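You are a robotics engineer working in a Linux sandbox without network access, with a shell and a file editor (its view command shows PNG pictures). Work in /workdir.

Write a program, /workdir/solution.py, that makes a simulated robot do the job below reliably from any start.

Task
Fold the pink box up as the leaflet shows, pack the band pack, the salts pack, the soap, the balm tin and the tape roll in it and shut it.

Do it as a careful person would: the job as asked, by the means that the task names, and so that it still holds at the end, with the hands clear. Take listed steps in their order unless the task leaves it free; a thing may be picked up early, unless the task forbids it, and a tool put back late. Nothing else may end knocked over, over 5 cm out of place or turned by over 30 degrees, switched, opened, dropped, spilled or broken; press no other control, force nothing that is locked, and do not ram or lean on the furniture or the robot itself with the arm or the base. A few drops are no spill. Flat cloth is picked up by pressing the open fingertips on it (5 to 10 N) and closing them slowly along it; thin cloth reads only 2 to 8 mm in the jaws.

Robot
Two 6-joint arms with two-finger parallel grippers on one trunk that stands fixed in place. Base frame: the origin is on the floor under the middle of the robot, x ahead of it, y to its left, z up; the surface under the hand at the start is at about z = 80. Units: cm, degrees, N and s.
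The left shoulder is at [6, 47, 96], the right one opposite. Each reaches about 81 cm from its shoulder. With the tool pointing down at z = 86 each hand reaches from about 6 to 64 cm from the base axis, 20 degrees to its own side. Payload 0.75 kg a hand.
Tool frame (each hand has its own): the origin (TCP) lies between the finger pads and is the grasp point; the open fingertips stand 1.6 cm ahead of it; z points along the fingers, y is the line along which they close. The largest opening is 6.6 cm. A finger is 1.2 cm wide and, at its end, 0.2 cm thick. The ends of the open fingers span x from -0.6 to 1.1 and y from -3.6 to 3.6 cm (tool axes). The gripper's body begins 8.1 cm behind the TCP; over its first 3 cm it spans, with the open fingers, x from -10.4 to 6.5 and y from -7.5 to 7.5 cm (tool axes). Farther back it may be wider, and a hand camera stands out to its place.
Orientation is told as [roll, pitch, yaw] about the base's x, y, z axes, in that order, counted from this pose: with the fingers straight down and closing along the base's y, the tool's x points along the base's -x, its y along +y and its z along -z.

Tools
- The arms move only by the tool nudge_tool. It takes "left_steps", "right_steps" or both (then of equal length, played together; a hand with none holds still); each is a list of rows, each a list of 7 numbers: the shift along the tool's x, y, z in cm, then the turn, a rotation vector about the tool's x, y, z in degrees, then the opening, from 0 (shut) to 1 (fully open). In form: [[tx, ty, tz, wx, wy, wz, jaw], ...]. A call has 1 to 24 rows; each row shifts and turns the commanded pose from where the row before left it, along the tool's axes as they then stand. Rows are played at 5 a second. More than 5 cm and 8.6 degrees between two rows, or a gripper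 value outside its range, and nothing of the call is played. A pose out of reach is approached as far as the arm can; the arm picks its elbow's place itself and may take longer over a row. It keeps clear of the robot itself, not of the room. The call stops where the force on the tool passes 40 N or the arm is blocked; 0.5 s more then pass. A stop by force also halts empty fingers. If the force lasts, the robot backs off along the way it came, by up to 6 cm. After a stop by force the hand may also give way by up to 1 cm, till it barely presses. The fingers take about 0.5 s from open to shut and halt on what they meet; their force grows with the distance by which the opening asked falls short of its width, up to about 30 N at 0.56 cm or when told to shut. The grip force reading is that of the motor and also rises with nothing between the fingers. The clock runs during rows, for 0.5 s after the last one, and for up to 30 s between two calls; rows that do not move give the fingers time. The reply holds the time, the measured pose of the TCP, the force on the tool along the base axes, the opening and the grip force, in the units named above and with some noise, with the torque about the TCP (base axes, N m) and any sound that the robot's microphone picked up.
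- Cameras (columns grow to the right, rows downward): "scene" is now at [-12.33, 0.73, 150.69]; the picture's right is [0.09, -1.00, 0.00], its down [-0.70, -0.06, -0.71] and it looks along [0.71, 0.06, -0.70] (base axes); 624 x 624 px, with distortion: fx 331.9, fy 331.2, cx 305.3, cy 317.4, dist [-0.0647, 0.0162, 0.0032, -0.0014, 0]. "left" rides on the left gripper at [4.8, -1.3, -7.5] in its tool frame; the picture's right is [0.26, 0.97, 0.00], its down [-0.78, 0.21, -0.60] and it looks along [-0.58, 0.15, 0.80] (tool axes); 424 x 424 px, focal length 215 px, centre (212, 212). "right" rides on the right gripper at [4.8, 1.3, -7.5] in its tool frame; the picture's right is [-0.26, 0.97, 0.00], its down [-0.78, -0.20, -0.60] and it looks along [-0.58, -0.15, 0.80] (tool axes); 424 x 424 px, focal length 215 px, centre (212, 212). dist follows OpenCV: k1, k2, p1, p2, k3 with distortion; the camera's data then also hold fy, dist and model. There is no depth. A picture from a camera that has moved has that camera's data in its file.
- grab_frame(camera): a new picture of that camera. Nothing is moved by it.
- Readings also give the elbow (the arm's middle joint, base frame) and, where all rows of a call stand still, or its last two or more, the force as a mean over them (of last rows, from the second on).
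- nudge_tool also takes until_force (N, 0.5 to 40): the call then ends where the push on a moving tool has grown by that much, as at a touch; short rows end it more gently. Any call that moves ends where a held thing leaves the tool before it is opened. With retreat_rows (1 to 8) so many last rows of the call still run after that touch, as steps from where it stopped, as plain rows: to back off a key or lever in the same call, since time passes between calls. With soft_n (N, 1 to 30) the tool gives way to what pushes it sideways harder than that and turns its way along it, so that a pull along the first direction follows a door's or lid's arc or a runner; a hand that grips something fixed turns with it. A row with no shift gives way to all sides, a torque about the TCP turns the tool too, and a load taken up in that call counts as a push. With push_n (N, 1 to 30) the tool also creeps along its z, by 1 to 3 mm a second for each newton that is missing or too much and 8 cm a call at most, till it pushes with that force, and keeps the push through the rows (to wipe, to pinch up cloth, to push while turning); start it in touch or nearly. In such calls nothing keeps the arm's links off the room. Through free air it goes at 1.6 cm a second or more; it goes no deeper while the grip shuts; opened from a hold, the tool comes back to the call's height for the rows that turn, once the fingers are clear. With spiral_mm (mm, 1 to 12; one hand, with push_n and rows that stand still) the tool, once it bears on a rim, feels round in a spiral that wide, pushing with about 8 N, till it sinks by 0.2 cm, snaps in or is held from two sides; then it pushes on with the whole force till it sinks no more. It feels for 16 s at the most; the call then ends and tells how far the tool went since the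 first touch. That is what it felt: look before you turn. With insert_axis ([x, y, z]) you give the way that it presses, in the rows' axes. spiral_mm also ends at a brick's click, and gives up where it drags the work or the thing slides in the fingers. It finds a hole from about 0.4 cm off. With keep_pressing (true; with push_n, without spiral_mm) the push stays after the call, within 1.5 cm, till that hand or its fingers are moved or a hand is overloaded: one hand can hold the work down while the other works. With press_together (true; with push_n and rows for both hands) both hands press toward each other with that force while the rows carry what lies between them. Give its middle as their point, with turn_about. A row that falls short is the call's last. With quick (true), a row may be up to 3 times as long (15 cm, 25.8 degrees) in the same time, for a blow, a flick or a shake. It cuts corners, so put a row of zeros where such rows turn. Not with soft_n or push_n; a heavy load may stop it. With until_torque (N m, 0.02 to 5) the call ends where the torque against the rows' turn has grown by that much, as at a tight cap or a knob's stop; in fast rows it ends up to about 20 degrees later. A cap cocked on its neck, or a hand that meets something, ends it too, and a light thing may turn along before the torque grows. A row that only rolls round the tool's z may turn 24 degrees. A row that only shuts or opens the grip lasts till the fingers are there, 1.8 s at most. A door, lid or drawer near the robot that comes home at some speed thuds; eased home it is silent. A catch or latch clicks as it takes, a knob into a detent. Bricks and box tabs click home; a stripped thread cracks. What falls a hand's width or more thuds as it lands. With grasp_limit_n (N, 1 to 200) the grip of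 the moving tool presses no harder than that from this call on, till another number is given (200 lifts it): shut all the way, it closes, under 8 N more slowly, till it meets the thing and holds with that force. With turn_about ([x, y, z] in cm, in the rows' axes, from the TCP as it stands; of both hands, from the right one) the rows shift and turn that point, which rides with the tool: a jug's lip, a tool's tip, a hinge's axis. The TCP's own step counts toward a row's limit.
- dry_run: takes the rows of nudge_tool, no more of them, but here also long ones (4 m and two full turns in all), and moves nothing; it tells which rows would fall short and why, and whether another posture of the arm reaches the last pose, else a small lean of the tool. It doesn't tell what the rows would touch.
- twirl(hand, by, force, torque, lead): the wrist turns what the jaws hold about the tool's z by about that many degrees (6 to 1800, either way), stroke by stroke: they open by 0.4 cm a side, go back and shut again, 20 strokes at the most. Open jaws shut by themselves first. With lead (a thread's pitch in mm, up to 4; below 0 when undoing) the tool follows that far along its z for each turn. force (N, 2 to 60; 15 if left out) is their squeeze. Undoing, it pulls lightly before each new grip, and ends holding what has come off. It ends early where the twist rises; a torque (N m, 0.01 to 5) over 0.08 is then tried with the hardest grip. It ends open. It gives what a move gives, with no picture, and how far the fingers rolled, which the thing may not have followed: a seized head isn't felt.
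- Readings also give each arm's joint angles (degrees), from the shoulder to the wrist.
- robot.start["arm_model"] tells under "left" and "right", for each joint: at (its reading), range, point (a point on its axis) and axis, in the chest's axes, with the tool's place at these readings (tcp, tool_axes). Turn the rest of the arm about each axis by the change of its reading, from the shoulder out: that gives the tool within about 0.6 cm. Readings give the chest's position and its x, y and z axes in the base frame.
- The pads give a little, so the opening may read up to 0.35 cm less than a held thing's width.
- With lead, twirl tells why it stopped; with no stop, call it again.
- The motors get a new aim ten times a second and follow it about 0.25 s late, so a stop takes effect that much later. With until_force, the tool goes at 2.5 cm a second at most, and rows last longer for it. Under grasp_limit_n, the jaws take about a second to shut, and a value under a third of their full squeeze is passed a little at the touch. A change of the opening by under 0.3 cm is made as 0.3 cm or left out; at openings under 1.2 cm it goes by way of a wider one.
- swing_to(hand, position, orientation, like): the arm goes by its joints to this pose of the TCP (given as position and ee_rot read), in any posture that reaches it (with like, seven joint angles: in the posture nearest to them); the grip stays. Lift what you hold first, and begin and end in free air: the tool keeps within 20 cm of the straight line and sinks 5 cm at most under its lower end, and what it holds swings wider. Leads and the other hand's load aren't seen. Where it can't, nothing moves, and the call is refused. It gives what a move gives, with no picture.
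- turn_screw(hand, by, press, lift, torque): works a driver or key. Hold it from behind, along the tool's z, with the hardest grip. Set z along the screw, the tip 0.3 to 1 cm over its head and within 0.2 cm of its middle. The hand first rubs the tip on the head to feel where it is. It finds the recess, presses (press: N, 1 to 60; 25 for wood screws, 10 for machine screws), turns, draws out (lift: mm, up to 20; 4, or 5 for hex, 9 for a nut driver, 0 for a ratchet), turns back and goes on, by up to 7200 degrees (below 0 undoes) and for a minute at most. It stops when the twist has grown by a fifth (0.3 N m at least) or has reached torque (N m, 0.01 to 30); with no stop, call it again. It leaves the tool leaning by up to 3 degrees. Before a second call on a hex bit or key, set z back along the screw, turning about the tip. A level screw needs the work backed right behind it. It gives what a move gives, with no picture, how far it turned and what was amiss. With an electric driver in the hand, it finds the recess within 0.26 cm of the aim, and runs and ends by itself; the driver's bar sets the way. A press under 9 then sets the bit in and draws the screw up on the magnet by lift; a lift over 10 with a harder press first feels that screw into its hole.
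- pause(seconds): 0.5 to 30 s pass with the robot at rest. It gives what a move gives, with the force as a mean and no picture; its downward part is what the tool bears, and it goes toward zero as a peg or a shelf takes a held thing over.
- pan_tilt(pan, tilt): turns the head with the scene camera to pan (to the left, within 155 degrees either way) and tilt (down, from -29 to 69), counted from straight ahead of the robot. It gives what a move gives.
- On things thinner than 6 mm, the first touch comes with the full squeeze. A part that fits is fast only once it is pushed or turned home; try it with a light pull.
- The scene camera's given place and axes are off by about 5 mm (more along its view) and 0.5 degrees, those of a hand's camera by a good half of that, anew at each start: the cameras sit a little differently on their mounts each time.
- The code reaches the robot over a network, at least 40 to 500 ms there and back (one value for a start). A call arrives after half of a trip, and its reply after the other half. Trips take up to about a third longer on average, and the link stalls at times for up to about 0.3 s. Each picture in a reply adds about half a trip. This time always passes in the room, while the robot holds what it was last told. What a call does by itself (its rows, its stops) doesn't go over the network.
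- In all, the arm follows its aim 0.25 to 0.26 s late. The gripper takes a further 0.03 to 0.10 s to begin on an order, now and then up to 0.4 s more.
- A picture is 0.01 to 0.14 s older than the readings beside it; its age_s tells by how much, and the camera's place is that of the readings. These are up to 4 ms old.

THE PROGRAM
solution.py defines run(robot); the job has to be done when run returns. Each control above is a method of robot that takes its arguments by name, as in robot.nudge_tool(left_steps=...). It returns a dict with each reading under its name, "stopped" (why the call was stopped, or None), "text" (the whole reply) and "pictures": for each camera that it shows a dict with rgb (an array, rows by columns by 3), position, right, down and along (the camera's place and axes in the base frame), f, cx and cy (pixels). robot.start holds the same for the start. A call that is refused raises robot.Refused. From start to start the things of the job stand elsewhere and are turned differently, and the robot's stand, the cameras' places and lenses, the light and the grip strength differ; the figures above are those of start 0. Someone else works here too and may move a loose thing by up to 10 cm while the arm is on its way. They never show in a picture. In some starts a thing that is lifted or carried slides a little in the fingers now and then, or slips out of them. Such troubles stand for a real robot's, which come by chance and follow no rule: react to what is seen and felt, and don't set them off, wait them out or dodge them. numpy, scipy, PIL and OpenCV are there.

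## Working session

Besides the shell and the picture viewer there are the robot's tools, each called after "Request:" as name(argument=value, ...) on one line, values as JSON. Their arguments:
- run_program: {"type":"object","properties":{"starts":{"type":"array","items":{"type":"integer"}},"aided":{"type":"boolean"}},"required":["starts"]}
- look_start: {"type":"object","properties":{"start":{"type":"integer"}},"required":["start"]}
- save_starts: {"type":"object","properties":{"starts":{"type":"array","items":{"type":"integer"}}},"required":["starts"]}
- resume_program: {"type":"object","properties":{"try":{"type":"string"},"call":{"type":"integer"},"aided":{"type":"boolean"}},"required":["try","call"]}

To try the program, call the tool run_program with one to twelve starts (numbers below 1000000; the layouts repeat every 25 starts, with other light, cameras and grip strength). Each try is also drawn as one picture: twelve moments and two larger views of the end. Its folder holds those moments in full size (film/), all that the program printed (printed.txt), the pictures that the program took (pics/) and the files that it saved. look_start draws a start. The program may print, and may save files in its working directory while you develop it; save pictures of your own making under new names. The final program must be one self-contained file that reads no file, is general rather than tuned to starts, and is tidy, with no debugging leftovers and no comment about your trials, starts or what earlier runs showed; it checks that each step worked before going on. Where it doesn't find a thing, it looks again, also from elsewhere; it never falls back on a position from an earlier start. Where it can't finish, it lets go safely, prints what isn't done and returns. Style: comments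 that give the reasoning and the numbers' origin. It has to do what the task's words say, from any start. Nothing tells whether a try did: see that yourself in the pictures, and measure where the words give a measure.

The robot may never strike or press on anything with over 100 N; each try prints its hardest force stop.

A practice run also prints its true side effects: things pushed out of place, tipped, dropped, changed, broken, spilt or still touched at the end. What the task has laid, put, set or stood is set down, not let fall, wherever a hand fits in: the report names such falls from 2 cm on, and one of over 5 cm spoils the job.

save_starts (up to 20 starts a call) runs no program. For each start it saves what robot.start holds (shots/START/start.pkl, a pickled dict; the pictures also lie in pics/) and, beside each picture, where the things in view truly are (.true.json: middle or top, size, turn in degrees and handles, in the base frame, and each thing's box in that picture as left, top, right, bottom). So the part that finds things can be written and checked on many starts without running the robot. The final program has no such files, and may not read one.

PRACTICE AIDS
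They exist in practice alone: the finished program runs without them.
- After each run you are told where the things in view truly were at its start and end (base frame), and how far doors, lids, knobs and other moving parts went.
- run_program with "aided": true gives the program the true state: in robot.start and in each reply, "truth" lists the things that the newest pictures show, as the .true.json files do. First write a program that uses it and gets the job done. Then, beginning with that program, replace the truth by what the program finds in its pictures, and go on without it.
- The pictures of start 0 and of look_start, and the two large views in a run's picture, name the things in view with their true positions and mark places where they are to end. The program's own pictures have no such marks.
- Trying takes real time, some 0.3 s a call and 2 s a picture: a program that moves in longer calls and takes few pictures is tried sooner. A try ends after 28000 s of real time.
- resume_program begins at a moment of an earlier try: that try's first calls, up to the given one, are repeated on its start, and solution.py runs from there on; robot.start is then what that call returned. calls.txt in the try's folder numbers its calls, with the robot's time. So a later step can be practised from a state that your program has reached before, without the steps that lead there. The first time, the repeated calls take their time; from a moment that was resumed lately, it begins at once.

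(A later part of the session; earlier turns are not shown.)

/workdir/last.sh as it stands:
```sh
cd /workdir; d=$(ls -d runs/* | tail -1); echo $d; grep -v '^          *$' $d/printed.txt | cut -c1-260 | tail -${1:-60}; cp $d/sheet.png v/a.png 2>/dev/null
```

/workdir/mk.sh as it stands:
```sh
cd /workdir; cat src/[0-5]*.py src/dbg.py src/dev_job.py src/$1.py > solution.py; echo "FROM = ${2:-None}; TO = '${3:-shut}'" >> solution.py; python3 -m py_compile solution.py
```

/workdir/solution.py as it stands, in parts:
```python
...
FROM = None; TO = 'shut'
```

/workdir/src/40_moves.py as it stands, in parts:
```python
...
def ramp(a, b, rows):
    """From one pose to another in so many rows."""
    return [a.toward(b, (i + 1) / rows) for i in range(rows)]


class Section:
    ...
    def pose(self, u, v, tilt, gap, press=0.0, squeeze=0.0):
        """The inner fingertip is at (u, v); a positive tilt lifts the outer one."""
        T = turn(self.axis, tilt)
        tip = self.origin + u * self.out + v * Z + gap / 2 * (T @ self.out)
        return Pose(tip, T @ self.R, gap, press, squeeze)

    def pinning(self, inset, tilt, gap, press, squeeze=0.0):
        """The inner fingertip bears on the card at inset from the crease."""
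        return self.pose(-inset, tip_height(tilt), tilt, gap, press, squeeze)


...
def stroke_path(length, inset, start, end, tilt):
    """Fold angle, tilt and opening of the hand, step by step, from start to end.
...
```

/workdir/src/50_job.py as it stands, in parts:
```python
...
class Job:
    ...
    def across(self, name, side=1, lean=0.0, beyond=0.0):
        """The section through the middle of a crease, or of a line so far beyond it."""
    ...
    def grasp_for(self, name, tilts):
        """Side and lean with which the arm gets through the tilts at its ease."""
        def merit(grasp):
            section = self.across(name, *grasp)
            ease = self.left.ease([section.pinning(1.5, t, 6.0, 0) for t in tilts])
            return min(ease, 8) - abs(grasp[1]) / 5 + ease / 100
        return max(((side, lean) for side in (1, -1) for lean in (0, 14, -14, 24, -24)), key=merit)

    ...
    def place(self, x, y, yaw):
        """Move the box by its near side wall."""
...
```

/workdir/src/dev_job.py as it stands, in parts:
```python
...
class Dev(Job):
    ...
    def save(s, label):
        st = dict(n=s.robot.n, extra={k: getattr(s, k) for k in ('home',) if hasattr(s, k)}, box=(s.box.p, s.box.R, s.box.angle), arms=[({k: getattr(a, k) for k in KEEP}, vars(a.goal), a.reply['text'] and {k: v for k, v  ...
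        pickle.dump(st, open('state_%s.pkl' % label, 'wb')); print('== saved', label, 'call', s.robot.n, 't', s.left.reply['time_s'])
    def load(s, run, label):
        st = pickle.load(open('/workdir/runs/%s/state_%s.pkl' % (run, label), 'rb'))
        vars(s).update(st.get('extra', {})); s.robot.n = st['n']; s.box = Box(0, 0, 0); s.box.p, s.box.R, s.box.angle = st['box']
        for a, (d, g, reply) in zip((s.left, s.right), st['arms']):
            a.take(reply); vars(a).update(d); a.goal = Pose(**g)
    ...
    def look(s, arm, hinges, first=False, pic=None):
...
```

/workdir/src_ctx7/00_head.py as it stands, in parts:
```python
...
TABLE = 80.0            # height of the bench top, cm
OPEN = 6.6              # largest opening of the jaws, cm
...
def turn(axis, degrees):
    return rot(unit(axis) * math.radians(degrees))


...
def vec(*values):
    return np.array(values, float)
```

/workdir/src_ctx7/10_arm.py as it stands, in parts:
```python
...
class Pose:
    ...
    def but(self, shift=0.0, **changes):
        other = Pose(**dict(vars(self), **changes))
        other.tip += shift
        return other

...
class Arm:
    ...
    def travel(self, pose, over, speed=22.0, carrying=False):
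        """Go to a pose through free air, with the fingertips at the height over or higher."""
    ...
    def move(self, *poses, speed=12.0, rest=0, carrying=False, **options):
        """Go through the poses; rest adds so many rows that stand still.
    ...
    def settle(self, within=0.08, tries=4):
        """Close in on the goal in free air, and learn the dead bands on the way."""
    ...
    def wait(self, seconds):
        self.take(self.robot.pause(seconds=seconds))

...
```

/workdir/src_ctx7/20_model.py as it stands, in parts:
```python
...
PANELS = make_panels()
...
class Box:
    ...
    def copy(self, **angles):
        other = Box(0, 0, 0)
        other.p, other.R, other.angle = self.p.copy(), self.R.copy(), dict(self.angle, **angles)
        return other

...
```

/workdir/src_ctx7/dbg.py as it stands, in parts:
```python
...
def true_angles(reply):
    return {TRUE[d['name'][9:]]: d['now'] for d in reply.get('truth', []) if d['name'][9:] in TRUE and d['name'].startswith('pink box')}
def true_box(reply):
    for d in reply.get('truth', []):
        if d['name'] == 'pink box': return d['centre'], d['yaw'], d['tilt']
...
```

```bash
cd /workdir
grep -h saved runs/057_start1[02]/printed.txt | tr '\n' ';'; echo; sed -n 1,22p runs/057_start3/printed.txt | cut -c1-150; sed -n '/saved side-/,$p' runs/057_start10/printed.txt | sed -n 4,16p | cut -c1-150; sed -n '/saved inner/,$p' runs/057_start1/printed.txt | sed -n 1,10p | cut -c1-150
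cat > src/x15.py <<'EOF'
def attempt(J, name, grasp, tilt, press, pinch, top=8):
    arm = J.left
    length = PANELS[name].length
    tb = true_box(J.robot.last)
    if tb: J.box.p, J.box.R = vec(*tb[0][:2], TABLE), turn(Z, tb[1])
    s = J.across(name, *grasp); o0 = s.origin.copy()
    inset = min(1.5, OPEN - 0.55 - length)
    def rep(text):
        now = arm.pose(); sg = np.sign(now.R[:, 1] @ s.out)
        rt = math.degrees(math.asin(now.R[2, 1] * sg)); tb = true_box(arm.reply)
        sh = (vec(*tb[0][:2], TABLE) - J.box.p) @ s.out if tb else 0
        i, o = (now.tip + k * sg * now.gap / 2 * now.R[:, 1] - o0 for k in (-1, 1))
        th = true_angles(arm.reply).get(name, np.nan)
        print('  %-6s rt %.1f th %.1f w %.2f | in u %.2f v %.2f | box %.1f gf %.0f' % (text, rt, th, now.gap, i @ s.out - sh, i[2], sh, arm.reply['left_finger_force']), np.round(arm.reply['left_force']).astype(int))
    print(name, tilt, press, pinch)
    arm.move(s.pose(-inset, 1.1, tilt, OPEN)); arm.settle(0.12, 2); rep('hover')
    arm.move(*ramp(arm.goal, s.pinning(inset, tilt, OPEN, press), 3)); rep('press')
    arm.move(arm.goal.but(squeeze=1.6), rest=4, grasp_limit_n=pinch); rep('pinch')
    now = arm.pose()
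    s.origin += s.out * ((now.tip - s.origin) @ s.out - now.gap / 2 + inset)
    arm.goal = s.pinning(inset, tilt, now.gap, press, 1.0)
    for t in (2, top):
        arm.move(*ramp(arm.goal, s.pinning(inset, t, now.gap, press, 1.0), 2), grasp_limit_n=pinch); rep('t%d' % t)
    arm.move(s.pinning(inset, 0, now.gap + .4, 6))
    arm.move(s.pose(-inset, 1.1, 0, OPEN), s.pose(-inset, 2, 0, OPEN))
def script(J):
    J.load(*FROM)
    J.place(39.5, 22, 0)
    name = 'side+'
    grasp = J.grasp_for(name, range(-3, 58, 10)); print(name, grasp)
    J.left.travel(J.across(name, *grasp).pose(-2, 7.5, 0, OPEN), TABLE + 7); J.look(J.left, [name]); J.save('flat')
    for v in [(-2, 18, 12), (-2.6, 18, 12), (-3.2, 18, 12), (-3.8, 18, 12), (-3.2, 18, 8), (-2.6, 18, 8)]:
        attempt(J, name, grasp, *v)
EOF
sh mk.sh x15 "('057_start10','side-')"
```

```text
== saved side- call 40 t 97.0;== saved sides call 200 t 411.3;== saved ears call 261 t 515.6;== saved inner call 343 t 665.6;== saved front call 374 t 723.6;== saved placed call 396 t 753.6;== saved half call 411 t 761.3;== saved roll call 432 t 799.9;== saved side- call 58 t 125.1;== saved sides call 221 t 456.3;== saved ears call 282 t 566.1;== saved inner call 335 t 674.4;== saved front call 358 t 716.4;== saved placed call 380 t 747.5;== saved half call 397 t 755.6;== saved roll call 418 t 797.6;
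look 0 q0.96 316 tw [-0.4 -1.1  1.1] box [44.8 36.2] -8.2 None 
look 4 q0.97 113 tw [ 0.1 -1.1  1.9] box [44.6 36.3] -7.2 ([44.5, 36.3], -7.0) side-=0
   pinch tilt -2.0 slid 0.29 spare -0.72 amiss 0.0 err [-0.1  0.1 -0.1] w5.3/6.6 gf 11.8 F [ 0  1 19] [44.3, 36.3] 
   stroke 0>63 press 18 pinch 12.0 err [ 0.4 -0.1 -1.1] w0.8/4.5 gf 0.1 F [-8  2  2] [44.5, 36.2] 
look 13 q0.98 110 tw [ 0.1 -1.2  1.9] box [45.  36.2] -7.0 ([45.0, 36.2], -7.0) side-=1
   pinch tilt -1.8 slid 0.19 spare -0.48 amiss 0.0 err [-0.   0.1 -0.1] w5.6/6.6 gf 11.5 F [ 1 -2 19] [44.9, 36.2] 
   stroke 1>64 press 18 pinch 12.0 err [ 0.4  0.1 -1.2] w1.6/4.8 gf 0.1 F [-8  2  5] [44.9, 36.1] side-=6
look 23 q0.96 107 tw [ 0.1 -1.2  1.5] box [45.2 36.1] -7.9 ([45.2, 36.1], -8.0) side-=6
   pinch tilt -0.4 slid 0.19 spare -0.41 amiss 0.0 err [ 0.1  0.  -0. ] w5.6/6.6 gf 10.0 F [ 2  1 20] [45.0, 36.1] 
   stroke 6>70 press 18 pinch 12.0 err [ 0.2 -0.   0.1] w4.9/4.7 gf 9.8 F [-21   5  32] [45.4, 36.0] side-=63
   STOP 29 stopped in row 1 (left hand): the force on the tool passed its limit at 49 N (the readings are from after the 
look 32 q0.92 101 tw [ 0.  -1.3  1.7] box [46.  35.8] -8.1 ([46.0, 35.8], -8.0) side-=28
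   pinch tilt 1.0 slid 0.27 spare -0.50 amiss 0.0 err [ 0.1  0.1 -0.1] w5.6/6.6 gf 9.0 F [ 1 -1 18] [45.9, 35.8] 
   stroke 28>98 press 14 pinch 11.0 err [ 0.4 -0.  -0.3] w2.9/3.8 gf 0.0 F [-12   1  22] [45.9, 35.8] side-=113
   STOP 38 stopped in row 2 (left hand): the force on the tool passed its limit at 46 N (the readings are from after the 
look 41 q0.96 98 tw [-0.1 -1.2  1.7] box [46.8 35.6] -8.0 ([46.8, 35.6], -8.0) side-=66
   STOP 44 stopped in row 17 (left hand): the force on the tool passed its limit at 40 N (the readings are from after the
   stroke 66>150 press 14 pinch 11.0 err [0. 0. 0.] w1.9/1.8 gf 5.2 F [ 7 -1  8] [47.3, 35.6] side-=144 backE-=-17 frontE-=-17
look 47 q0.97 98 tw [ 0.  -1.1  1.9] box [49.9 35.4] -6.1 ([49.9, 35.4], -6.0) side-=75
   stroke 75>150 press 14 pinch 11.0 err [0.2 0.1 0. ] w2.1/2.2 gf 2.5 F [-17   2  25] [50.5, 35.4] side-=149 backE-=-40 frontE-=-40
look 55 q0.96 98 tw [ 0.1 -1.   2. ] box [50.6 35.4] -6.0 ([50.6, 35.4], -6.0) side-=89
snap ([50.6, 35.4, 80.2], -6.0, 0) side-=89 backE-=-19 frontE-=-19
look 56 q0.97 84 tw [-1.2 -0.7 -2.3] box [39.7 21.1] -2.0 ([39.8, 21.1], -2.0) side+=0
   pinch tilt -2.0 slid 0.11 spare 0.31 amiss 0.0 err [-0.4  0.1 -0. ] w6.4/6.6 gf 9.8 F [-10   7  27] [39.9, 21.1] 
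   stroke 0>63 press 18 pinch 12.0 err [-1.   0.  -1.3] w1.9/5.6 gf 0.1 F [ 1 -2 14] [39.5, 21.2] 
look 66 q0.99 81 tw [-1.4 -0.7 -1.9] box [39.6 21. ] -1.1 ([39.6, 21.0], -1.0) side+=0
   pinch tilt -2.0 slid 0.08 spare 0.14 amiss 0.0 err [-0.3 -0.1 -0.1] w6.2/6.6 gf 9.8 F [ 3 -2 32] [39.7, 21.0] 
   stroke 0>63 press 18 pinch 12.0 err [-0.8 -0.1 -1.1] w2.5/5.4 gf 0.0 F [ 4 -2 13] [39.3, 21.1] 
look 76 q0.99 78 tw [-1.4 -0.7 -1.7] box [39.4 21.1] -0.1 ([39.4, 21.1], 0.0) side+=0
   pinch tilt -2.0 slid 0.01 spare 0.11 amiss 0.0 err [-0.3  0.1 -0.1] w6.2/6.6 gf 10.2 F [ 1  4 31] [39.4, 21.1] 
   stroke 0>63 press 18 pinch 12.0 err [-0.9  0.1 -1.5] w1.4/5.4 gf 0.1 F [4 1 9] [39.2, 21.1] 
look 86 q1.00 79 tw [-1.5 -0.7 -1.9] box [39.2 21. ] 0.0 ([39.2, 21.0], 0.0) side+=0
   pinch tilt -2.0 slid 0.17 spare 0.05 amiss 0.0 err [-0.2 -0.2 -0.2] w6.1/6.6 gf 9.4 F [-1  2 28] [39.3, 20.9] 
   stroke 0>63 press 18 pinch 12.0 err [-1.3  0.  -1.7] w0.6/5.3 gf 0.1 F [-1  0  7] [38.9, 21.1] 
look 96 q0.99 77 tw [-1.5 -0.7 -1.7] box [39. 21.] 0.9 ([39.0, 21.0], 1.0) side+=0
== saved inner call 210 t 473.8
look 213 q0.85 103 tw [-1.7  0.2  3.7] box [40.9 32.6] 2.0 ([40.9, 32.6], 2.0) front=-0
   pinch tilt -2.0 slid 0.18 spare -0.30 amiss 0.0 err [-0.2  0.3 -0.2] w5.8/6.6 gf 9.4 F [-1  1 30] [40.5, 37.2] inner=-1 top=33
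   stroke 0>63 press 18 pinch 12.0 err [-0.8  0.7 -1.8] w1.9/5.0 gf 1.4 F [ 1 -2  6] [40.7, 37.3] inner=7 top=114
look 221 q0.87 88 tw [-1.8  0.5  2.9] box [40.8 38. ] 3.2 ([40.8, 38.0], 3.0) front=-0
   pinch tilt -2.0 slid 3.19 spare -4.12 amiss 0.4 err [-0.6 -1.  -0.2] w1.9/6.6 gf 8.2 F [  5 -12  22] [40.3, 39.1] top=0
look 229 q0.77 72 tw [-1.9  0.6  2.9] box [40.2 39.6] 3.0 ([40.2, 39.6], 3.0) front=-0
   pinch tilt -1.6 slid 3.22 spare -3.95 amiss 0.4 err [-0.3 -1.1 -0.1] w2.1/6.6 gf 7.8 F [  1 -10  19] [39.9, 40.6] top=0
look 237 q0.80 81 tw [-1.9  0.6  3.1] box [39.9 40.6] 2.9 ([39.9, 40.6], 3.0) front=-0
   pinch tilt -1.2 slid 1.50 spare -1.39 amiss 0.4 err [-0.3 -0.6 -0.1] w4.7/6.6 gf 9.4 F [ 12 -11  25] [39.8, 40.9] top=0
```

Request:
resume_program(try="runs/057_start10", call=40, aided=true)

```text
start 10: the program ran to its end; ended at 207 s after 70 calls; force stops 0; side effects: none; picture: runs/058_start10/film.png
truly, at the start (base frame, cm): pink box middle [48.8, 10.9, 80.1], turned -8.0 degrees; band pack middle [47.1, -16.3, 81.5], turned -87.0 degrees; pink box inside top [48.8, 11.0, 80.3], turned -8.0 degrees; salts pack middle [39.7, -16.1, 81.6], turned -94.0 degrees; soap middle [32.4, -16.1, 81.3], turned -88.0 degrees; balm tin middle [43.6, -26.1, 81.3], turned -90.0 degrees; tape roll middle [35.1, -26.1, 81.6], turned -90.0 degrees; pink box left front ear middle [33.7, 2.2, 80.1], turned to -0.0 degrees (shut 90.0, open 0.0); pink box left side middle [35.3, 12.9, 80.1], turned to 0.0 degrees (shut 90.0, open 0.0); pink box left back ear middle [36.9, 23.3, 80.1], turned to 0.0 degrees (shut 90.0, open 0.0); dark goods tray middle [39.6, -20.9, 80.5], turned -90.0 degrees; pink box front wall middle [47.2, 0.3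, 80.1], turned to -0.0 degrees (shut 90.0, open 0.0); pink box wall top middle [46.8, -2.4, 80.1], turned to -0.0 degrees (shut 90.0, open 0.0); pink box inner wall middle [46.4, -5.1, 80.1], turned to -0.0 degrees (shut 90.0, open 0.0); pink box back wall middle [50.3, 21.4, 80.1], turned to -0.0 degrees (shut 90.0, open 0.0); add key middle [58.1, -20.5, 85.9], slid to -0.0 (shut 0.0, open 0.2)
truly, at the end (base frame, cm): pink box middle [38.2, 20.7, 80.2], turned -1.0 degrees; band pack middle [47.1, -16.3, 81.5], turned -87.0 degrees; pink box inside top [38.2, 20.9, 80.3], turned -1.0 degrees; salts pack middle [39.7, -16.1, 81.6], turned -94.0 degrees; soap middle [32.4, -16.1, 81.3], turned -88.0 degrees; balm tin middle [43.6, -26.1, 81.3], turned -90.0 degrees; tape roll middle [35.1, -26.1, 81.6], turned -90.0 degrees; pink box right side middle [51.8, 20.5, 80.2], turned to 0.0 degrees (shut 90.0, open 0.0); pink box right front ear middle [51.6, 9.7, 80.2], turned to 0.0 degrees (shut 90.0, open 0.0); pink box right back ear middle [52.0, 31.0, 80.2], turned to 0.1 degrees (shut 90.0, open 0.0); pink box front wall middle [38.0, 10.1, 80.2], turned to 0.1 degrees (shut 90.0, open 0.0); middle bench drawer middle [50.0, 15.0, 66.8], slid to 0.0 (shut 0.0, open 36.0); pink box back wall middle [38.4, 31.4, 80.2], turned to -0.0 degrees (shut 90.0, open 0.0); pink box wall top middle [38.0, 7.3, 80.2], turned to -0.0 degrees (shut 90.0, open 0.0); pink box inner wall middle [37.9, 4.6, 80.2], turned to -0.0 degrees (shut 90.0, open 0.0); pink box right lid wing middle [51.2, 41.5, 80.2], turned to 0.0 degrees (shut 90.0, open 0.0)
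truly, parts that move: pink box left front ear turns from 90 (shut) to 0 (open) degrees: -0 at the start, -46.4 to -0 on the way, -23.7 at the end; pink box left side turns from 90 (shut) to 0 (open) degrees: 0 at the start, 0 to 151.1 on the way, 86.2 at the end; pink box left back ear turns from 90 (shut) to 0 (open) degrees: 0 at the start, -46.4 to 0 on the way, -23.7 at the end; pink box front wall turns from 90 (shut) to 0 (open) degrees: -0 at the start, -0 to 0.3 on the way, 0.1 at the end; pink box wall top turns from 90 (shut) to 0 (open) degrees: -0 at the start, -0 to -0 on the way, -0 at the end; pink box inner wall turns from 90 (shut) to 0 (open) degrees: -0 at the start, -0 to -0 on the way, -0 at the end; pink box back wall turns from 90 (shut) to 0 (open) degrees: -0 at the start, -0 to 0.1 on the way, -0 at the end; add key slides from 0 (shut) to 2 (open) mm: -0 at the start, -0 to -0 on the way, -0 at the end
```

```bash
cd /workdir && sh last.sh 60
```

```text
runs/058_start10
look 44 q0.82 81 tw [-1.1 -0.5 -2. ] box [48.7 10.3] -8.9 ([48.6, 10.3], -9.0) side-=90
look 53 q0.89 82 tw [-1.  -0.8 -2. ] box [39.9 20.7] -2.0 ([39.9, 20.7], -2.0) side-=86
side+ (-1, 0)
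look 56 q0.98 86 tw [-1.2 -0.9 -2.4] box [39.8 20.7] -1.9 ([39.9, 20.7], -2.0) side+=0
== saved flat call 56 t 119.5
side+ -2 18 12
  hover  rt -2.6 th 0.0 w 6.60 | in u -1.33 v 0.76 | box 0.0 gf 0 [2 1 3]
  press  rt -2.5 th 0.0 w 6.47 | in u -1.30 v 0.40 | box 0.0 gf 0 [ 5 -1 31]
  pinch  rt -2.4 th 0.0 w 6.01 | in u -1.14 v 0.40 | box 0.1 gf 10 [-7  6 27]
  t2     rt 2.0 th 5.5 w 6.01 | in u -1.19 v 0.37 | box 0.1 gf 10 [15 -6 18]
  t8     rt 7.5 th 11.9 w 5.87 | in u -1.10 v 0.36 | box -0.1 gf 10 [ 7 -1 16]
side+ -2.6 18 12
  hover  rt -3.0 th 0.0 w 6.40 | in u -1.13 v 1.22 | box 0.0 gf 0 [ 18 -10  -2]
  press  rt -2.7 th 0.0 w 6.44 | in u -1.19 v 0.40 | box 0.0 gf 0 [ 6 -3 33]
  pinch  rt -2.6 th 0.0 w 5.91 | in u -1.09 v 0.38 | box 0.2 gf 10 [ 6 -1 33]
  t2     rt 2.0 th 5.6 w 5.87 | in u -1.08 v 0.37 | box 0.2 gf 10 [15 -6 18]
  t8     rt 7.5 th 12.1 w 5.78 | in u -1.00 v 0.37 | box 0.0 gf 10 [16 -8 16]
side+ -3.2 18 12
  hover  rt -4.2 th 0.0 w 6.60 | in u -1.46 v 0.67 | box 0.0 gf 0 [-15   8   1]
  press  rt -3.0 th 0.0 w 6.47 | in u -1.16 v 0.43 | box 0.0 gf 0 [ 7 -4 32]
  pinch  rt -2.7 th -0.0 w 5.64 | in u -0.82 v 0.38 | box 0.2 gf 10 [-4  3 26]
  t2     rt 2.2 th 5.7 w 5.64 | in u -0.84 v 0.37 | box 0.2 gf 9 [16 -8 17]
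  t8     rt 7.6 th 11.1 w 5.41 | in u -0.59 v 0.37 | box -0.2 gf 9 [ 4 -1 16]
side+ -3.8 18 12
  hover  rt -4.0 th 0.0 w 6.57 | in u -1.16 v 1.01 | box 0.0 gf 0 [10 -6 -4]
  press  rt -3.6 th 0.0 w 6.40 | in u -1.07 v 0.50 | box 0.0 gf 0 [ 5 -2 34]
  pinch  rt -2.9 th -0.0 w 5.21 | in u -0.40 v 0.41 | box 0.2 gf 7 [-9  8 24]
  t2     rt 1.9 th 5.2 w 5.18 | in u -0.33 v 0.36 | box 0.1 gf 9 [16 -7 17]
  t8     rt 7.9 th 11.7 w 5.15 | in u -0.32 v 0.37 | box 0.0 gf 10 [16 -7 17]
side+ -3.2 18 8
  hover  rt -3.5 th 0.0 w 6.57 | in u -1.03 v 0.53 | box 0.0 gf 0 [ 2 -2  7]
  press  rt -2.6 th 0.0 w 6.57 | in u -0.99 v 0.40 | box 0.0 gf 0 [13 -5 29]
  pinch  rt -2.5 th 0.0 w 6.27 | in u -0.85 v 0.38 | box 0.1 gf 6 [16 -7 29]
  t2     rt 1.6 th 0.0 w 5.38 | in u -0.85 v 0.38 | box 0.1 gf 0 [11 -6 19]
  t8     rt 7.1 th 0.0 w 5.31 | in u -0.85 v 0.37 | box 0.1 gf 0 [13 -7 17]
side+ -2.6 18 8
  hover  rt -2.0 th 0.0 w 6.57 | in u -0.82 v 0.99 | box 0.0 gf 0 [-12   8   1]
  press  rt -2.4 th 0.0 w 6.53 | in u -1.18 v 0.40 | box 0.0 gf 0 [ 5 -2 26]
  pinch  rt -2.5 th 0.0 w 5.97 | in u -1.05 v 0.41 | box 0.1 gf 7 [-3  2 23]
  t2     rt 1.5 th 4.9 w 5.91 | in u -1.04 v 0.37 | box -0.1 gf 5 [16 -7 17]
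  t8     rt 7.3 th 12.0 w 5.87 | in u -1.11 v 0.36 | box -0.1 gf 10 [14 -6 17]
```

```bash
cd /workdir && cat > src/x15.py <<'EOF'
def attempt(J, name, grasp, tilt, press, pinch, tilts, sq):
    arm = J.left
    length = PANELS[name].length
    tb = true_box(J.robot.last)
    if tb: J.box.p, J.box.R = vec(*tb[0][:2], TABLE), turn(Z, tb[1])
    s = J.across(name, *grasp); o0 = s.origin.copy()
    inset = min(1.5, OPEN - 0.55 - length); out = []
    def rep(text):
        now = arm.pose(); sg = np.sign(now.R[:, 1] @ s.out)
        rt = math.degrees(math.asin(now.R[2, 1] * sg)); tb = true_box(arm.reply)
        sh = (vec(*tb[0][:2], TABLE) - J.box.p) @ s.out if tb else 0
        i, o = (now.tip + k * sg * now.gap / 2 * now.R[:, 1] - o0 for k in (-1, 1))
        th = true_angles(arm.reply).get(name, np.nan)
        out.append('rt %.1f th %.1f w %.2f u %.2f box %.1f F%s' % (rt, th, now.gap, i @ s.out - sh, sh, np.round(arm.reply['left_force']).astype(int)))
    arm.move(s.pose(1.2 - inset, 4, tilt, OPEN), s.pose(1.2 - inset, 1.6, tilt, OPEN), s.pose(-inset, 1.1, tilt, OPEN)); arm.settle(0.12, 2)
    arm.move(*ramp(arm.goal, s.pinning(inset, tilt, OPEN, press), 3))
    arm.move(arm.goal.but(squeeze=min(OPEN, sq + .6)), rest=4, grasp_limit_n=pinch); rep('pinch')
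    now = arm.pose()
    s.origin += s.out * ((now.tip - s.origin) @ s.out - now.gap / 2 + inset)
    arm.goal = s.pinning(inset, tilt, now.gap, press, sq)
    arm.move(*[s.pinning(inset, t, now.gap, press, sq) for t in tilts], speed=6.5, grasp_limit_n=pinch); rep('t')
    print(tilt, press, pinch, len(tilts), sq, ' | '.join(out))
    arm.move(s.pinning(inset, 0, now.gap + .4, 6))
    arm.move(s.pose(-inset, 1.1, 0, OPEN), s.pose(-inset, 2, 0, OPEN))
def script(J):
    J.load(*FROM)
    name = 'side+'
    grasp = J.grasp_for(name, range(-3, 58, 10)); print(name, grasp)
    for v in 2 * [(-2, 18, 12, [-2, -2, 1, 4, 9], OPEN), (-2, 18, 12, [-2, -2, 1, 4, 9], 1), (-2, 18, 12, np.linspace(0, 9, 5), OPEN), (-2, 18, 12, np.linspace(0, 9, 5), 1), (-2.6, 18, 12, np.linspace(-1.5, 9, 9), 1), (-2.6, 18, 12, [-2.6, -2.6, 1, 4, 9], 1)]:
        attempt(J, name, grasp, *v)
EOF
sh mk.sh x15 "('058_start10','flat')"
```

```text
(no output)
```

Request:
resume_program(try="runs/058_start10", call=56, aided=true)

```text
start 10: the program ran to its end; ended at 291 s after 92 calls; force stops 0; side effects: none; picture: runs/059_start10/film.png
truly, at the start (base frame, cm): pink box middle [48.8, 10.9, 80.1], turned -8.0 degrees; band pack middle [47.1, -16.3, 81.5], turned -87.0 degrees; pink box inside top [48.8, 11.0, 80.3], turned -8.0 degrees; salts pack middle [39.7, -16.1, 81.6], turned -94.0 degrees; soap middle [32.4, -16.1, 81.3], turned -88.0 degrees; balm tin middle [43.6, -26.1, 81.3], turned -90.0 degrees; tape roll middle [35.1, -26.1, 81.6], turned -90.0 degrees; pink box left front ear middle [33.7, 2.2, 80.1], turned to -0.0 degrees (shut 90.0, open 0.0); pink box left side middle [35.3, 12.9, 80.1], turned to 0.0 degrees (shut 90.0, open 0.0); pink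 box left back ear middle [36.9, 23.3, 80.1], turned to 0.0 degrees (shut 90.0, open 0.0); dark goods tray middle [39.6, -20.9, 80.5], turned -90.0 degrees; pink box front wall middle [47.2, 0.3, 80.1], turned to -0.0 degrees (shut 90.0, open 0.0); pink box wall top middle [46.8, -2.4, 80.1], turned to -0.0 degrees (shut 90.0, open 0.0); pink box inner wall middle [46.4, -5.1, 80.1], turned to -0.0 degrees (shut 90.0, open 0.0); pink box back wall middle [50.3, 21.4, 80.1], turned to -0.0 degrees (shut 90.0, open 0.0); add key middle [58.1, -20.5, 85.9], slid to -0.0 (shut 0.0, open 0.2)
truly, at the end (base frame, cm): pink box middle [36.6, 20.3, 80.2], turned -3.0 degrees; band pack middle [47.1, -16.3, 81.5], turned -87.0 degrees; pink box inside top [36.6, 20.4, 80.3], turned -3.0 degrees; salts pack middle [39.7, -16.1, 81.6], turned -94.0 degrees; soap middle [32.4, -16.1, 81.3], turned -88.0 degrees; balm tin middle [43.6, -26.1, 81.3], turned -90.0 degrees; tape roll middle [35.1, -26.1, 81.6], turned -90.0 degrees; pink box right side middle [50.2, 19.7, 80.2], turned to 0.0 degrees (shut 90.0, open 0.0); pink box right front ear middle [49.7, 8.9, 80.2], turned to 0.0 degrees (shut 90.0, open 0.0); pink box right back ear middle [50.7, 30.2, 80.2], turned to 0.1 degrees (shut 90.0, open 0.0); middle bench drawer middle [50.0, 15.0, 66.8], slid to 0.0 (shut 0.0, open 36.0); pink box front wall middle [36.1, 9.6, 80.2], turned to 0.0 degrees (shut 90.0, open 0.0); pink box back wall middle [37.1, 30.9, 80.2], turned to -0.0 degrees (shut 90.0, open 0.0); pink box wall top middle [36.0, 6.9, 80.2], turned to -0.0 degrees (shut 90.0, open 0.0); pink box right lid wing middle [50.1, 40.7, 80.2], turned to 0.0 degrees (shut 90.0, open 0.0); pink box inner wall middle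 [35.9, 4.1, 80.2], turned to -0.0 degrees (shut 90.0, open 0.0)
truly, parts that move: pink box left front ear turns from 90 (shut) to 0 (open) degrees: -0 at the start, -23.7 to -0 on the way, -23.7 at the end; pink box left side turns from 90 (shut) to 0 (open) degrees: 0 at the start, 0 to 90.3 on the way, 86.2 at the end; pink box left back ear turns from 90 (shut) to 0 (open) degrees: 0 at the start, -23.7 to 0 on the way, -23.7 at the end; pink box front wall turns from 90 (shut) to 0 (open) degrees: -0 at the start, -0 to 0.1 on the way, 0 at the end; pink box wall top turns from 90 (shut) to 0 (open) degrees: -0 at the start, -0 to -0 on the way, -0 at the end; pink box inner wall turns from 90 (shut) to 0 (open) degrees: -0 at the start, -0 to -0 on the way, -0 at the end; pink box back wall turns from 90 (shut) to 0 (open) degrees: -0 at the start, -0 to -0 on the way, -0 at the end; add key slides from 0 (shut) to 2 (open) mm: -0 at the start, -0 to -0 on the way, -0 at the end
```

```bash
cd /workdir && sh last.sh 60
```

```text
runs/059_start10
side+ (-1, 0)
-2 18 12 5 6.6 rt -2.4 th 0.0 w 6.07 u -1.23 box 0.0 F[ 9 -2 32] | rt 8.4 th 13.1 w 5.87 u -1.10 box -0.3 F[15 -8 17]
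-2 18 12 5 1 rt -2.4 th 0.1 w 6.07 u -1.19 box 0.0 F[-1  2 29] | rt 8.4 th 13.5 w 5.94 u -1.12 box -0.2 F[16 -7 16]
-2 18 12 5 6.6 rt -2.4 th 0.1 w 6.24 u -1.32 box 0.0 F[-7  7 26] | rt 8.7 th 14.5 w 6.14 u -1.35 box 0.0 F[16 -6 16]
-2 18 12 5 1 rt -2.4 th 0.1 w 6.07 u -1.30 box 0.1 F[ 8 -1 29] | rt 8.4 th 12.8 w 5.91 u -1.07 box -0.2 F[15 -6 16]
-2.6 18 12 9 1 rt -2.5 th 0.0 w 5.87 u -1.05 box 0.3 F[-2  2 25] | rt 8.6 th 12.8 w 5.74 u -0.95 box 0.1 F[15 -6 16]
-2.6 18 12 5 1 rt -2.4 th 0.0 w 6.04 u -1.20 box 0.2 F[ 0  2 26] | rt 8.6 th 13.3 w 5.91 u -1.05 box 0.0 F[14 -5 17]
-2 18 12 5 6.6 rt -2.4 th 0.0 w 6.04 u -1.21 box 0.1 F[-6  5 29] | rt 8.8 th 14.0 w 5.97 u -1.15 box 0.0 F[15 -7 16]
-2 18 12 5 1 rt -2.4 th 0.1 w 6.07 u -1.23 box 0.1 F[-2  0 27] | rt 8.7 th 13.9 w 5.97 u -1.18 box 0.0 F[15 -7 15]
-2 18 12 5 6.6 rt -2.3 th 0.2 w 6.14 u -1.28 box 0.1 F[ 0  1 30] | rt 8.8 th 14.2 w 6.07 u -1.32 box 0.1 F[16 -7 15]
-2 18 12 5 1 rt -2.4 th 0.0 w 6.14 u -1.33 box 0.1 F[-10   7  22] | rt 8.6 th 13.6 w 6.01 u -1.19 box -0.1 F[14 -6 16]
-2.6 18 12 9 1 rt -2.4 th 0.1 w 5.78 u -0.96 box 0.3 F[ 2  0 27] | rt 8.8 th 13.6 w 5.71 u -0.97 box 0.3 F[14 -6 15]
-2.6 18 12 5 1 rt -2.5 th 0.0 w 5.81 u -0.91 box 0.1 F[ 6 -1 29] | rt 8.4 th 12.5 w 5.64 u -0.83 box -0.1 F[14 -6 14]
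```

```bash
cd /workdir && python3 - <<'EOF'
s=open('src/x15.py').read()
a=s.index("    for v in 2 *")
s=s[:a]+'''    print([(round(a), round(t, 1), round(g, 2)) for a, t, g, _ in stroke_path(4.92, 1.13, 0, 150, -2)])
    for v in [(-2, 18, 12, [-2, -2, 1, 4, 9.6, 15.4], OPEN), (-2, 18, 12, [-2, -2, 1, 4, 9.6, 15.4, 21], OPEN), (-2, 18, 12, [-2, -2, 1, 4, 9.6, 15.4, 21, 27], OPEN), (-2, 18, 12, np.linspace(0, 30, 14), 1)]:
        attempt(J, name, grasp, *v); print(true_angles(J.robot.last)[name])
'''
open('src/x15.py','w').write(s)
EOF
sh mk.sh x15 "('058_start10','flat')"
```

```text
(no output)
```

Request:
resume_program(try="runs/058_start10", call=56, aided=true)

```text
start 10: the program ran to its end; ended at 183 s after 32 calls; force stops 0; side effects: none; picture: runs/060_start10/film.png
truly, at the start (base frame, cm): pink box middle [48.8, 10.9, 80.1], turned -8.0 degrees; band pack middle [47.1, -16.3, 81.5], turned -87.0 degrees; pink box inside top [48.8, 11.0, 80.3], turned -8.0 degrees; salts pack middle [39.7, -16.1, 81.6], turned -94.0 degrees; soap middle [32.4, -16.1, 81.3], turned -88.0 degrees; balm tin middle [43.6, -26.1, 81.3], turned -90.0 degrees; tape roll middle [35.1, -26.1, 81.6], turned -90.0 degrees; pink box left front ear middle [33.7, 2.2, 80.1], turned to -0.0 degrees (shut 90.0, open 0.0); pink box left side middle [35.3, 12.9, 80.1], turned to 0.0 degrees (shut 90.0, open 0.0); pink box left back ear middle [36.9, 23.3, 80.1], turned to 0.0 degrees (shut 90.0, open 0.0); dark goods tray middle [39.6, -20.9, 80.5], turned -90.0 degrees; pink box front wall middle [47.2, 0.3, 80.1], turned to -0.0 degrees (shut 90.0, open 0.0); pink box wall top middle [46.8, -2.4, 80.1], turned to -0.0 degrees (shut 90.0, open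 0.0); pink box inner wall middle [46.4, -5.1, 80.1], turned to -0.0 degrees (shut 90.0, open 0.0); pink box back wall middle [50.3, 21.4, 80.1], turned to -0.0 degrees (shut 90.0, open 0.0); add key middle [58.1, -20.5, 85.9], slid to -0.0 (shut 0.0, open 0.2)
truly, at the end (base frame, cm): pink box middle [38.3, 20.7, 80.2], turned -1.0 degrees; band pack middle [47.1, -16.3, 81.5], turned -87.0 degrees; pink box inside top [38.3, 20.9, 80.3], turned -1.0 degrees; salts pack middle [39.7, -16.1, 81.6], turned -94.0 degrees; soap middle [32.4, -16.1, 81.3], turned -88.0 degrees; balm tin middle [43.6, -26.1, 81.3], turned -90.0 degrees; tape roll middle [35.1, -26.1, 81.6], turned -90.0 degrees; pink box right side middle [52.0, 20.4, 80.2], turned to 0.2 degrees (shut 90.0, open 0.0); pink box right front ear middle [51.7, 9.6, 80.2], turned to 0.0 degrees (shut 90.0, open 0.0); pink box right back ear middle [52.2, 30.9, 80.2], turned to 0.1 degrees (shut 90.0, open 0.0); pink box front wall middle [38.1, 10.1, 80.2], turned to 0.2 degrees (shut 90.0, open 0.0); middle bench drawer middle [50.0, 15.0, 66.8], slid to 0.0 (shut 0.0, open 36.0); pink box back wall middle [38.6, 31.3, 80.2], turned to -0.0 degrees (shut 90.0, open 0.0); pink box wall top middle [38.0, 7.3, 80.2], turned to 0.0 degrees (shut 90.0, open 0.0); pink box inner wall middle [37.9, 4.6, 80.2], turned to -0.0 degrees (shut 90.0, open 0.0); pink box right lid wing middle [51.5, 41.4, 80.2], turned to 0.0 degrees (shut 90.0, open 0.0)
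truly, parts that move: pink box left front ear turns from 90 (shut) to 0 (open) degrees: -0 at the start, -0 to -0 on the way, -0 at the end; pink box left side turns from 90 (shut) to 0 (open) degrees: 0 at the start, 0 to 0 on the way, 0 at the end; pink box left back ear turns from 90 (shut) to 0 (open) degrees: 0 at the start, 0 to 0 on the way, 0 at the end; pink box front wall turns from 90 (shut) to 0 (open) degrees: -0 at the start, -0 to 0.2 on the way, 0.2 at the end; pink box wall top turns from 90 (shut) to 0 (open) degrees: -0 at the start, -0 to -0 on the way, 0 at the end; pink box inner wall turns from 90 (shut) to 0 (open) degrees: -0 at the start, -0 to -0 on the way, -0 at the end; pink box back wall turns from 90 (shut) to 0 (open) degrees: -0 at the start, -0 to -0 on the way, -0 at the end; add key slides from 0 (shut) to 2 (open) mm: -0 at the start, -0 to -0 on the way, -0 at the end
```

```bash
cd /workdir && sh last.sh 60
```

```text
runs/060_start10
side+ (-1, 0)
[(0, -2.0, np.float64(6.06)), (7, 3.7, np.float64(6.03)), (14, 9.3, np.float64(5.99)), (21, 14.9, np.float64(5.93)), (28, 20.5, np.float64(5.85)), (35, 26.3, np.float64(5.76)), (42, 32.1, np.float64(5.65)), (49, 38.0, np.float64(5.53)), (56, 44.1, np.float64(5
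-2 18 12 6 6.6 rt -2.5 th 0.0 w 6.01 u -1.17 box 0.0 F[ 9 -2 33] | rt 13.9 th 0.0 w 4.75 u -0.90 box -0.4 F[ 8 -5 18]
0.0
-2 18 12 7 6.6 rt -2.4 th 0.0 w 5.94 u -1.10 box 0.0 F[ 4 -2 31] | rt 19.3 th 0.1 w 4.22 u -0.89 box -0.3 F[ 4 -3 17]
0.1
-2 18 12 8 6.6 rt -2.1 th 0.2 w 6.11 u -1.21 box 0.0 F[15 -7 29] | rt 24.9 th 0.1 w 3.66 u -0.93 box -0.3 F[ 2 -3 12]
0.1
-2 18 12 14 1 rt -2.5 th 0.1 w 6.01 u -1.18 box 0.1 F[-3  5 20] | rt 28.4 th 0.2 w 4.85 u -0.66 box -0.6 F[11 -7 13]
0.2
```

```bash
cd /workdir && python3 - <<'EOF'
s=open('src/x15.py').read()
s=s.replace("tilts, sq):","tilts, sq, p2, tow=0):").replace("arm.move(*[s.pinning(inset, t, now.gap, press, sq) for t in tilts], speed=6.5, grasp_limit_n=pinch); rep('t')","arm.move(*[s.pinning(inset - tow * min(1, (t + 2) / 8), t, now.gap, press, sq) for t in tilts], speed=6.5, grasp_limit_n=p2); rep('t')\n    for _ in range(3): arm.wait(1); out.append('%.1f' % true_angles(arm.reply)[name])").replace("len(tilts), sq,","p2, tow,")
a=s.index("    print([(round")
s=s[:a]+'''    T = [0, 3, 6, 9]
    for v in [(-2, 18, 12, T, 1, 12), (-2, 18, 12, T, 1, 8), (-2, 18, 12, T, 1, 6), (-2, 20, 12, T, 1, 16), (-2, 18, 12, T, 1, 12, .5), (-3, 18, 12, T, 1, 12), (-3, 18, 12, T, 1, 8), (-3, 18, 12, T, 1, 6), (-3, 20, 12, T, 1, 16),(-3, 18, 12, T, 1, 12, .5), (-3.8, 18, 12, T, 1, 12)]:
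        attempt(J, name, grasp, *v)
'''
open('src/x15.py','w').write(s)
EOF
sh mk.sh x15 "('058_start10','flat')"
```

```text
(no output)
```

Request:
resume_program(try="runs/058_start10", call=56, aided=true)

```text
start 10: the program ran to its end; ended at 326 s after 120 calls; force stops 0; side effects: none; picture: runs/061_start10/film.png
truly, at the start (base frame, cm): pink box middle [48.8, 10.9, 80.1], turned -8.0 degrees; band pack middle [47.1, -16.3, 81.5], turned -87.0 degrees; pink box inside top [48.8, 11.0, 80.3], turned -8.0 degrees; salts pack middle [39.7, -16.1, 81.6], turned -94.0 degrees; soap middle [32.4, -16.1, 81.3], turned -88.0 degrees; balm tin middle [43.6, -26.1, 81.3], turned -90.0 degrees; tape roll middle [35.1, -26.1, 81.6], turned -90.0 degrees; pink box left front ear middle [33.7, 2.2, 80.1], turned to -0.0 degrees (shut 90.0, open 0.0); pink box left side middle [35.3, 12.9, 80.1], turned to 0.0 degrees (shut 90.0, open 0.0); pink box left back ear middle [36.9, 23.3, 80.1], turned to 0.0 degrees (shut 90.0, open 0.0); dark goods tray middle [39.6, -20.9, 80.5], turned -90.0 degrees; pink box front wall middle [47.2, 0.3, 80.1], turned to -0.0 degrees (shut 90.0, open 0.0); pink box wall top middle [46.8, -2.4, 80.1], turned to -0.0 degrees (shut 90.0, open 0.0); pink box inner wall middle [46.4, -5.1, 80.1], turned to -0.0 degrees (shut 90.0, open 0.0); pink box back wall middle [50.3, 21.4, 80.1], turned to -0.0 degrees (shut 90.0, open 0.0); add key middle [58.1, -20.5, 85.9], slid to -0.0 (shut 0.0, open 0.2)
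truly, at the end (base frame, cm): pink box middle [36.9, 20.6, 80.2], turned -1.0 degrees; band pack middle [47.1, -16.3, 81.5], turned -87.0 degrees; pink box inside top [36.9, 20.7, 80.3], turned -1.0 degrees; salts pack middle [39.7, -16.1, 81.6], turned -94.0 degrees; soap middle [32.4, -16.1, 81.3], turned -88.0 degrees; balm tin middle [43.6, -26.1, 81.3], turned -90.0 degrees; tape roll middle [35.1, -26.1, 81.6], turned -90.0 degrees; pink box right side middle [50.5, 20.2, 80.2], turned to 0.0 degrees (shut 90.0, open 0.0); pink box right back ear middle [50.7, 30.8, 80.2], turned to 0.1 degrees (shut 90.0, open 0.0); pink box right front ear middle [50.2, 9.5, 80.2], turned to 0.0 degrees (shut 90.0, open 0.0); middle bench drawer middle [50.0, 15.0, 66.8], slid to 0.0 (shut 0.0, open 36.0); pink box front wall middle [36.6, 9.9, 80.2], turned to 0.1 degrees (shut 90.0, open 0.0); pink box back wall middle [37.1, 31.2, 80.2], turned to -0.0 degrees (shut 90.0, open 0.0); pink box wall top middle [36.5, 7.1, 80.2], turned to -0.0 degrees (shut 90.0, open 0.0); pink box right lid wing middle [50.0, 41.3, 80.2], turned to 0.0 degrees (shut 90.0, open 0.0); pink box inner wall middle [36.5, 4.4, 80.2], turned to -0.0 degrees (shut 90.0, open 0.0)
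truly, parts that move: pink box left front ear turns from 90 (shut) to 0 (open) degrees: -0 at the start, -0 to -0 on the way, -0 at the end; pink box left side turns from 90 (shut) to 0 (open) degrees: 0 at the start, 0 to 0 on the way, 0 at the end; pink box left back ear turns from 90 (shut) to 0 (open) degrees: 0 at the start, 0 to 0 on the way, 0 at the end; pink box front wall turns from 90 (shut) to 0 (open) degrees: -0 at the start, -0 to 0.2 on the way, 0.1 at the end; pink box wall top turns from 90 (shut) to 0 (open) degrees: -0 at the start, -0 to -0 on the way, -0 at the end; pink box inner wall turns from 90 (shut) to 0 (open) degrees: -0 at the start, -0 to -0 on the way, -0 at the end; pink box back wall turns from 90 (shut) to 0 (open) degrees: -0 at the start, -0 to -0 on the way, -0 at the end; add key slides from 0 (shut) to 2 (open) mm: -0 at the start, -0 to -0 on the way, -0 at the end
```

```bash
cd /workdir && sh last.sh 60
```

```text
runs/061_start10
side+ (-1, 0)
-2 18 12 12 0 rt -2.4 th 0.1 w 6.01 u -1.17 box 0.0 F[ 9 -2 33] | rt 8.8 th 13.6 w 5.87 u -1.06 box -0.2 F[16 -8 17] | 13.6 | 13.6 | 13.6
-2 18 12 8 0 rt -2.4 th 0.2 w 6.01 u -1.14 box 0.0 F[12 -5 35] | rt 8.4 th 13.3 w 5.91 u -1.08 box -0.2 F[16 -7 17] | 13.4 | 13.4 | 13.4
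-2 18 12 6 0 rt -2.5 th 0.0 w 6.17 u -1.26 box 0.0 F[-6  3 30] | rt 8.4 th 13.1 w 5.97 u -1.15 box -0.2 F[18 -8 16] | 13.3 | 13.2 | 13.2
-2 20 12 16 0 rt -2.4 th 0.0 w 6.11 u -1.18 box 0.0 F[10 -5 36] | rt 8.2 th 12.2 w 5.78 u -1.03 box -0.2 F[16 -5 18] | 12.4 | 12.4 | 12.4
-2 18 12 12 0.5 rt -2.5 th 0.0 w 6.07 u -1.19 box 0.0 F[ 9 -4 32] | rt 7.9 th 13.2 w 6.01 u -1.20 box 0.0 F[12 -5 18] | 13.4 | 13.4 | 13.3
-3 18 12 12 0 rt -2.7 th -0.0 w 5.71 u -0.88 box 0.2 F[ 6 -1 28] | rt 8.3 th 12.7 w 5.54 u -0.78 box -0.0 F[16 -7 15] | 12.4 | 12.4 | 12.3
-3 18 12 8 0 rt -2.7 th 1.1 w 5.64 u -0.82 box 0.2 F[ 9 -1 26] | rt 8.3 th 13.9 w 5.54 u -0.82 box 0.1 F[16 -7 16] | 14.0 | 13.9 | 13.9
-3 18 12 6 0 rt -2.7 th 0.0 w 5.68 u -0.86 box 0.2 F[ 7 -2 28] | rt 8.5 th 13.2 w 5.64 u -0.82 box 0.1 F[16 -7 16] | 13.3 | 13.2 | 13.2
-3 20 12 16 0 rt -2.6 th 0.1 w 5.87 u -0.96 box 0.2 F[ 9 -3 31] | rt 8.3 th 12.2 w 5.61 u -0.85 box -0.0 F[16 -7 17] | 12.3 | 12.3 | 12.3
-3 18 12 12 0.5 rt -2.7 th 0.0 w 5.64 u -0.77 box 0.2 F[ 7 -3 30] | rt 7.8 th 12.3 w 5.58 u -0.75 box 0.2 F[ 9 -3 19] | 12.8 | 12.8 | 12.8
-3.8 18 12 12 0 rt -2.9 th 0.0 w 5.12 u -0.18 box 0.2 F[ 4 -1 20] | rt 8.6 th 12.0 w 4.92 u -0.15 box 0.2 F[14 -6 15] | 12.0 | 12.0 | 12.0
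```

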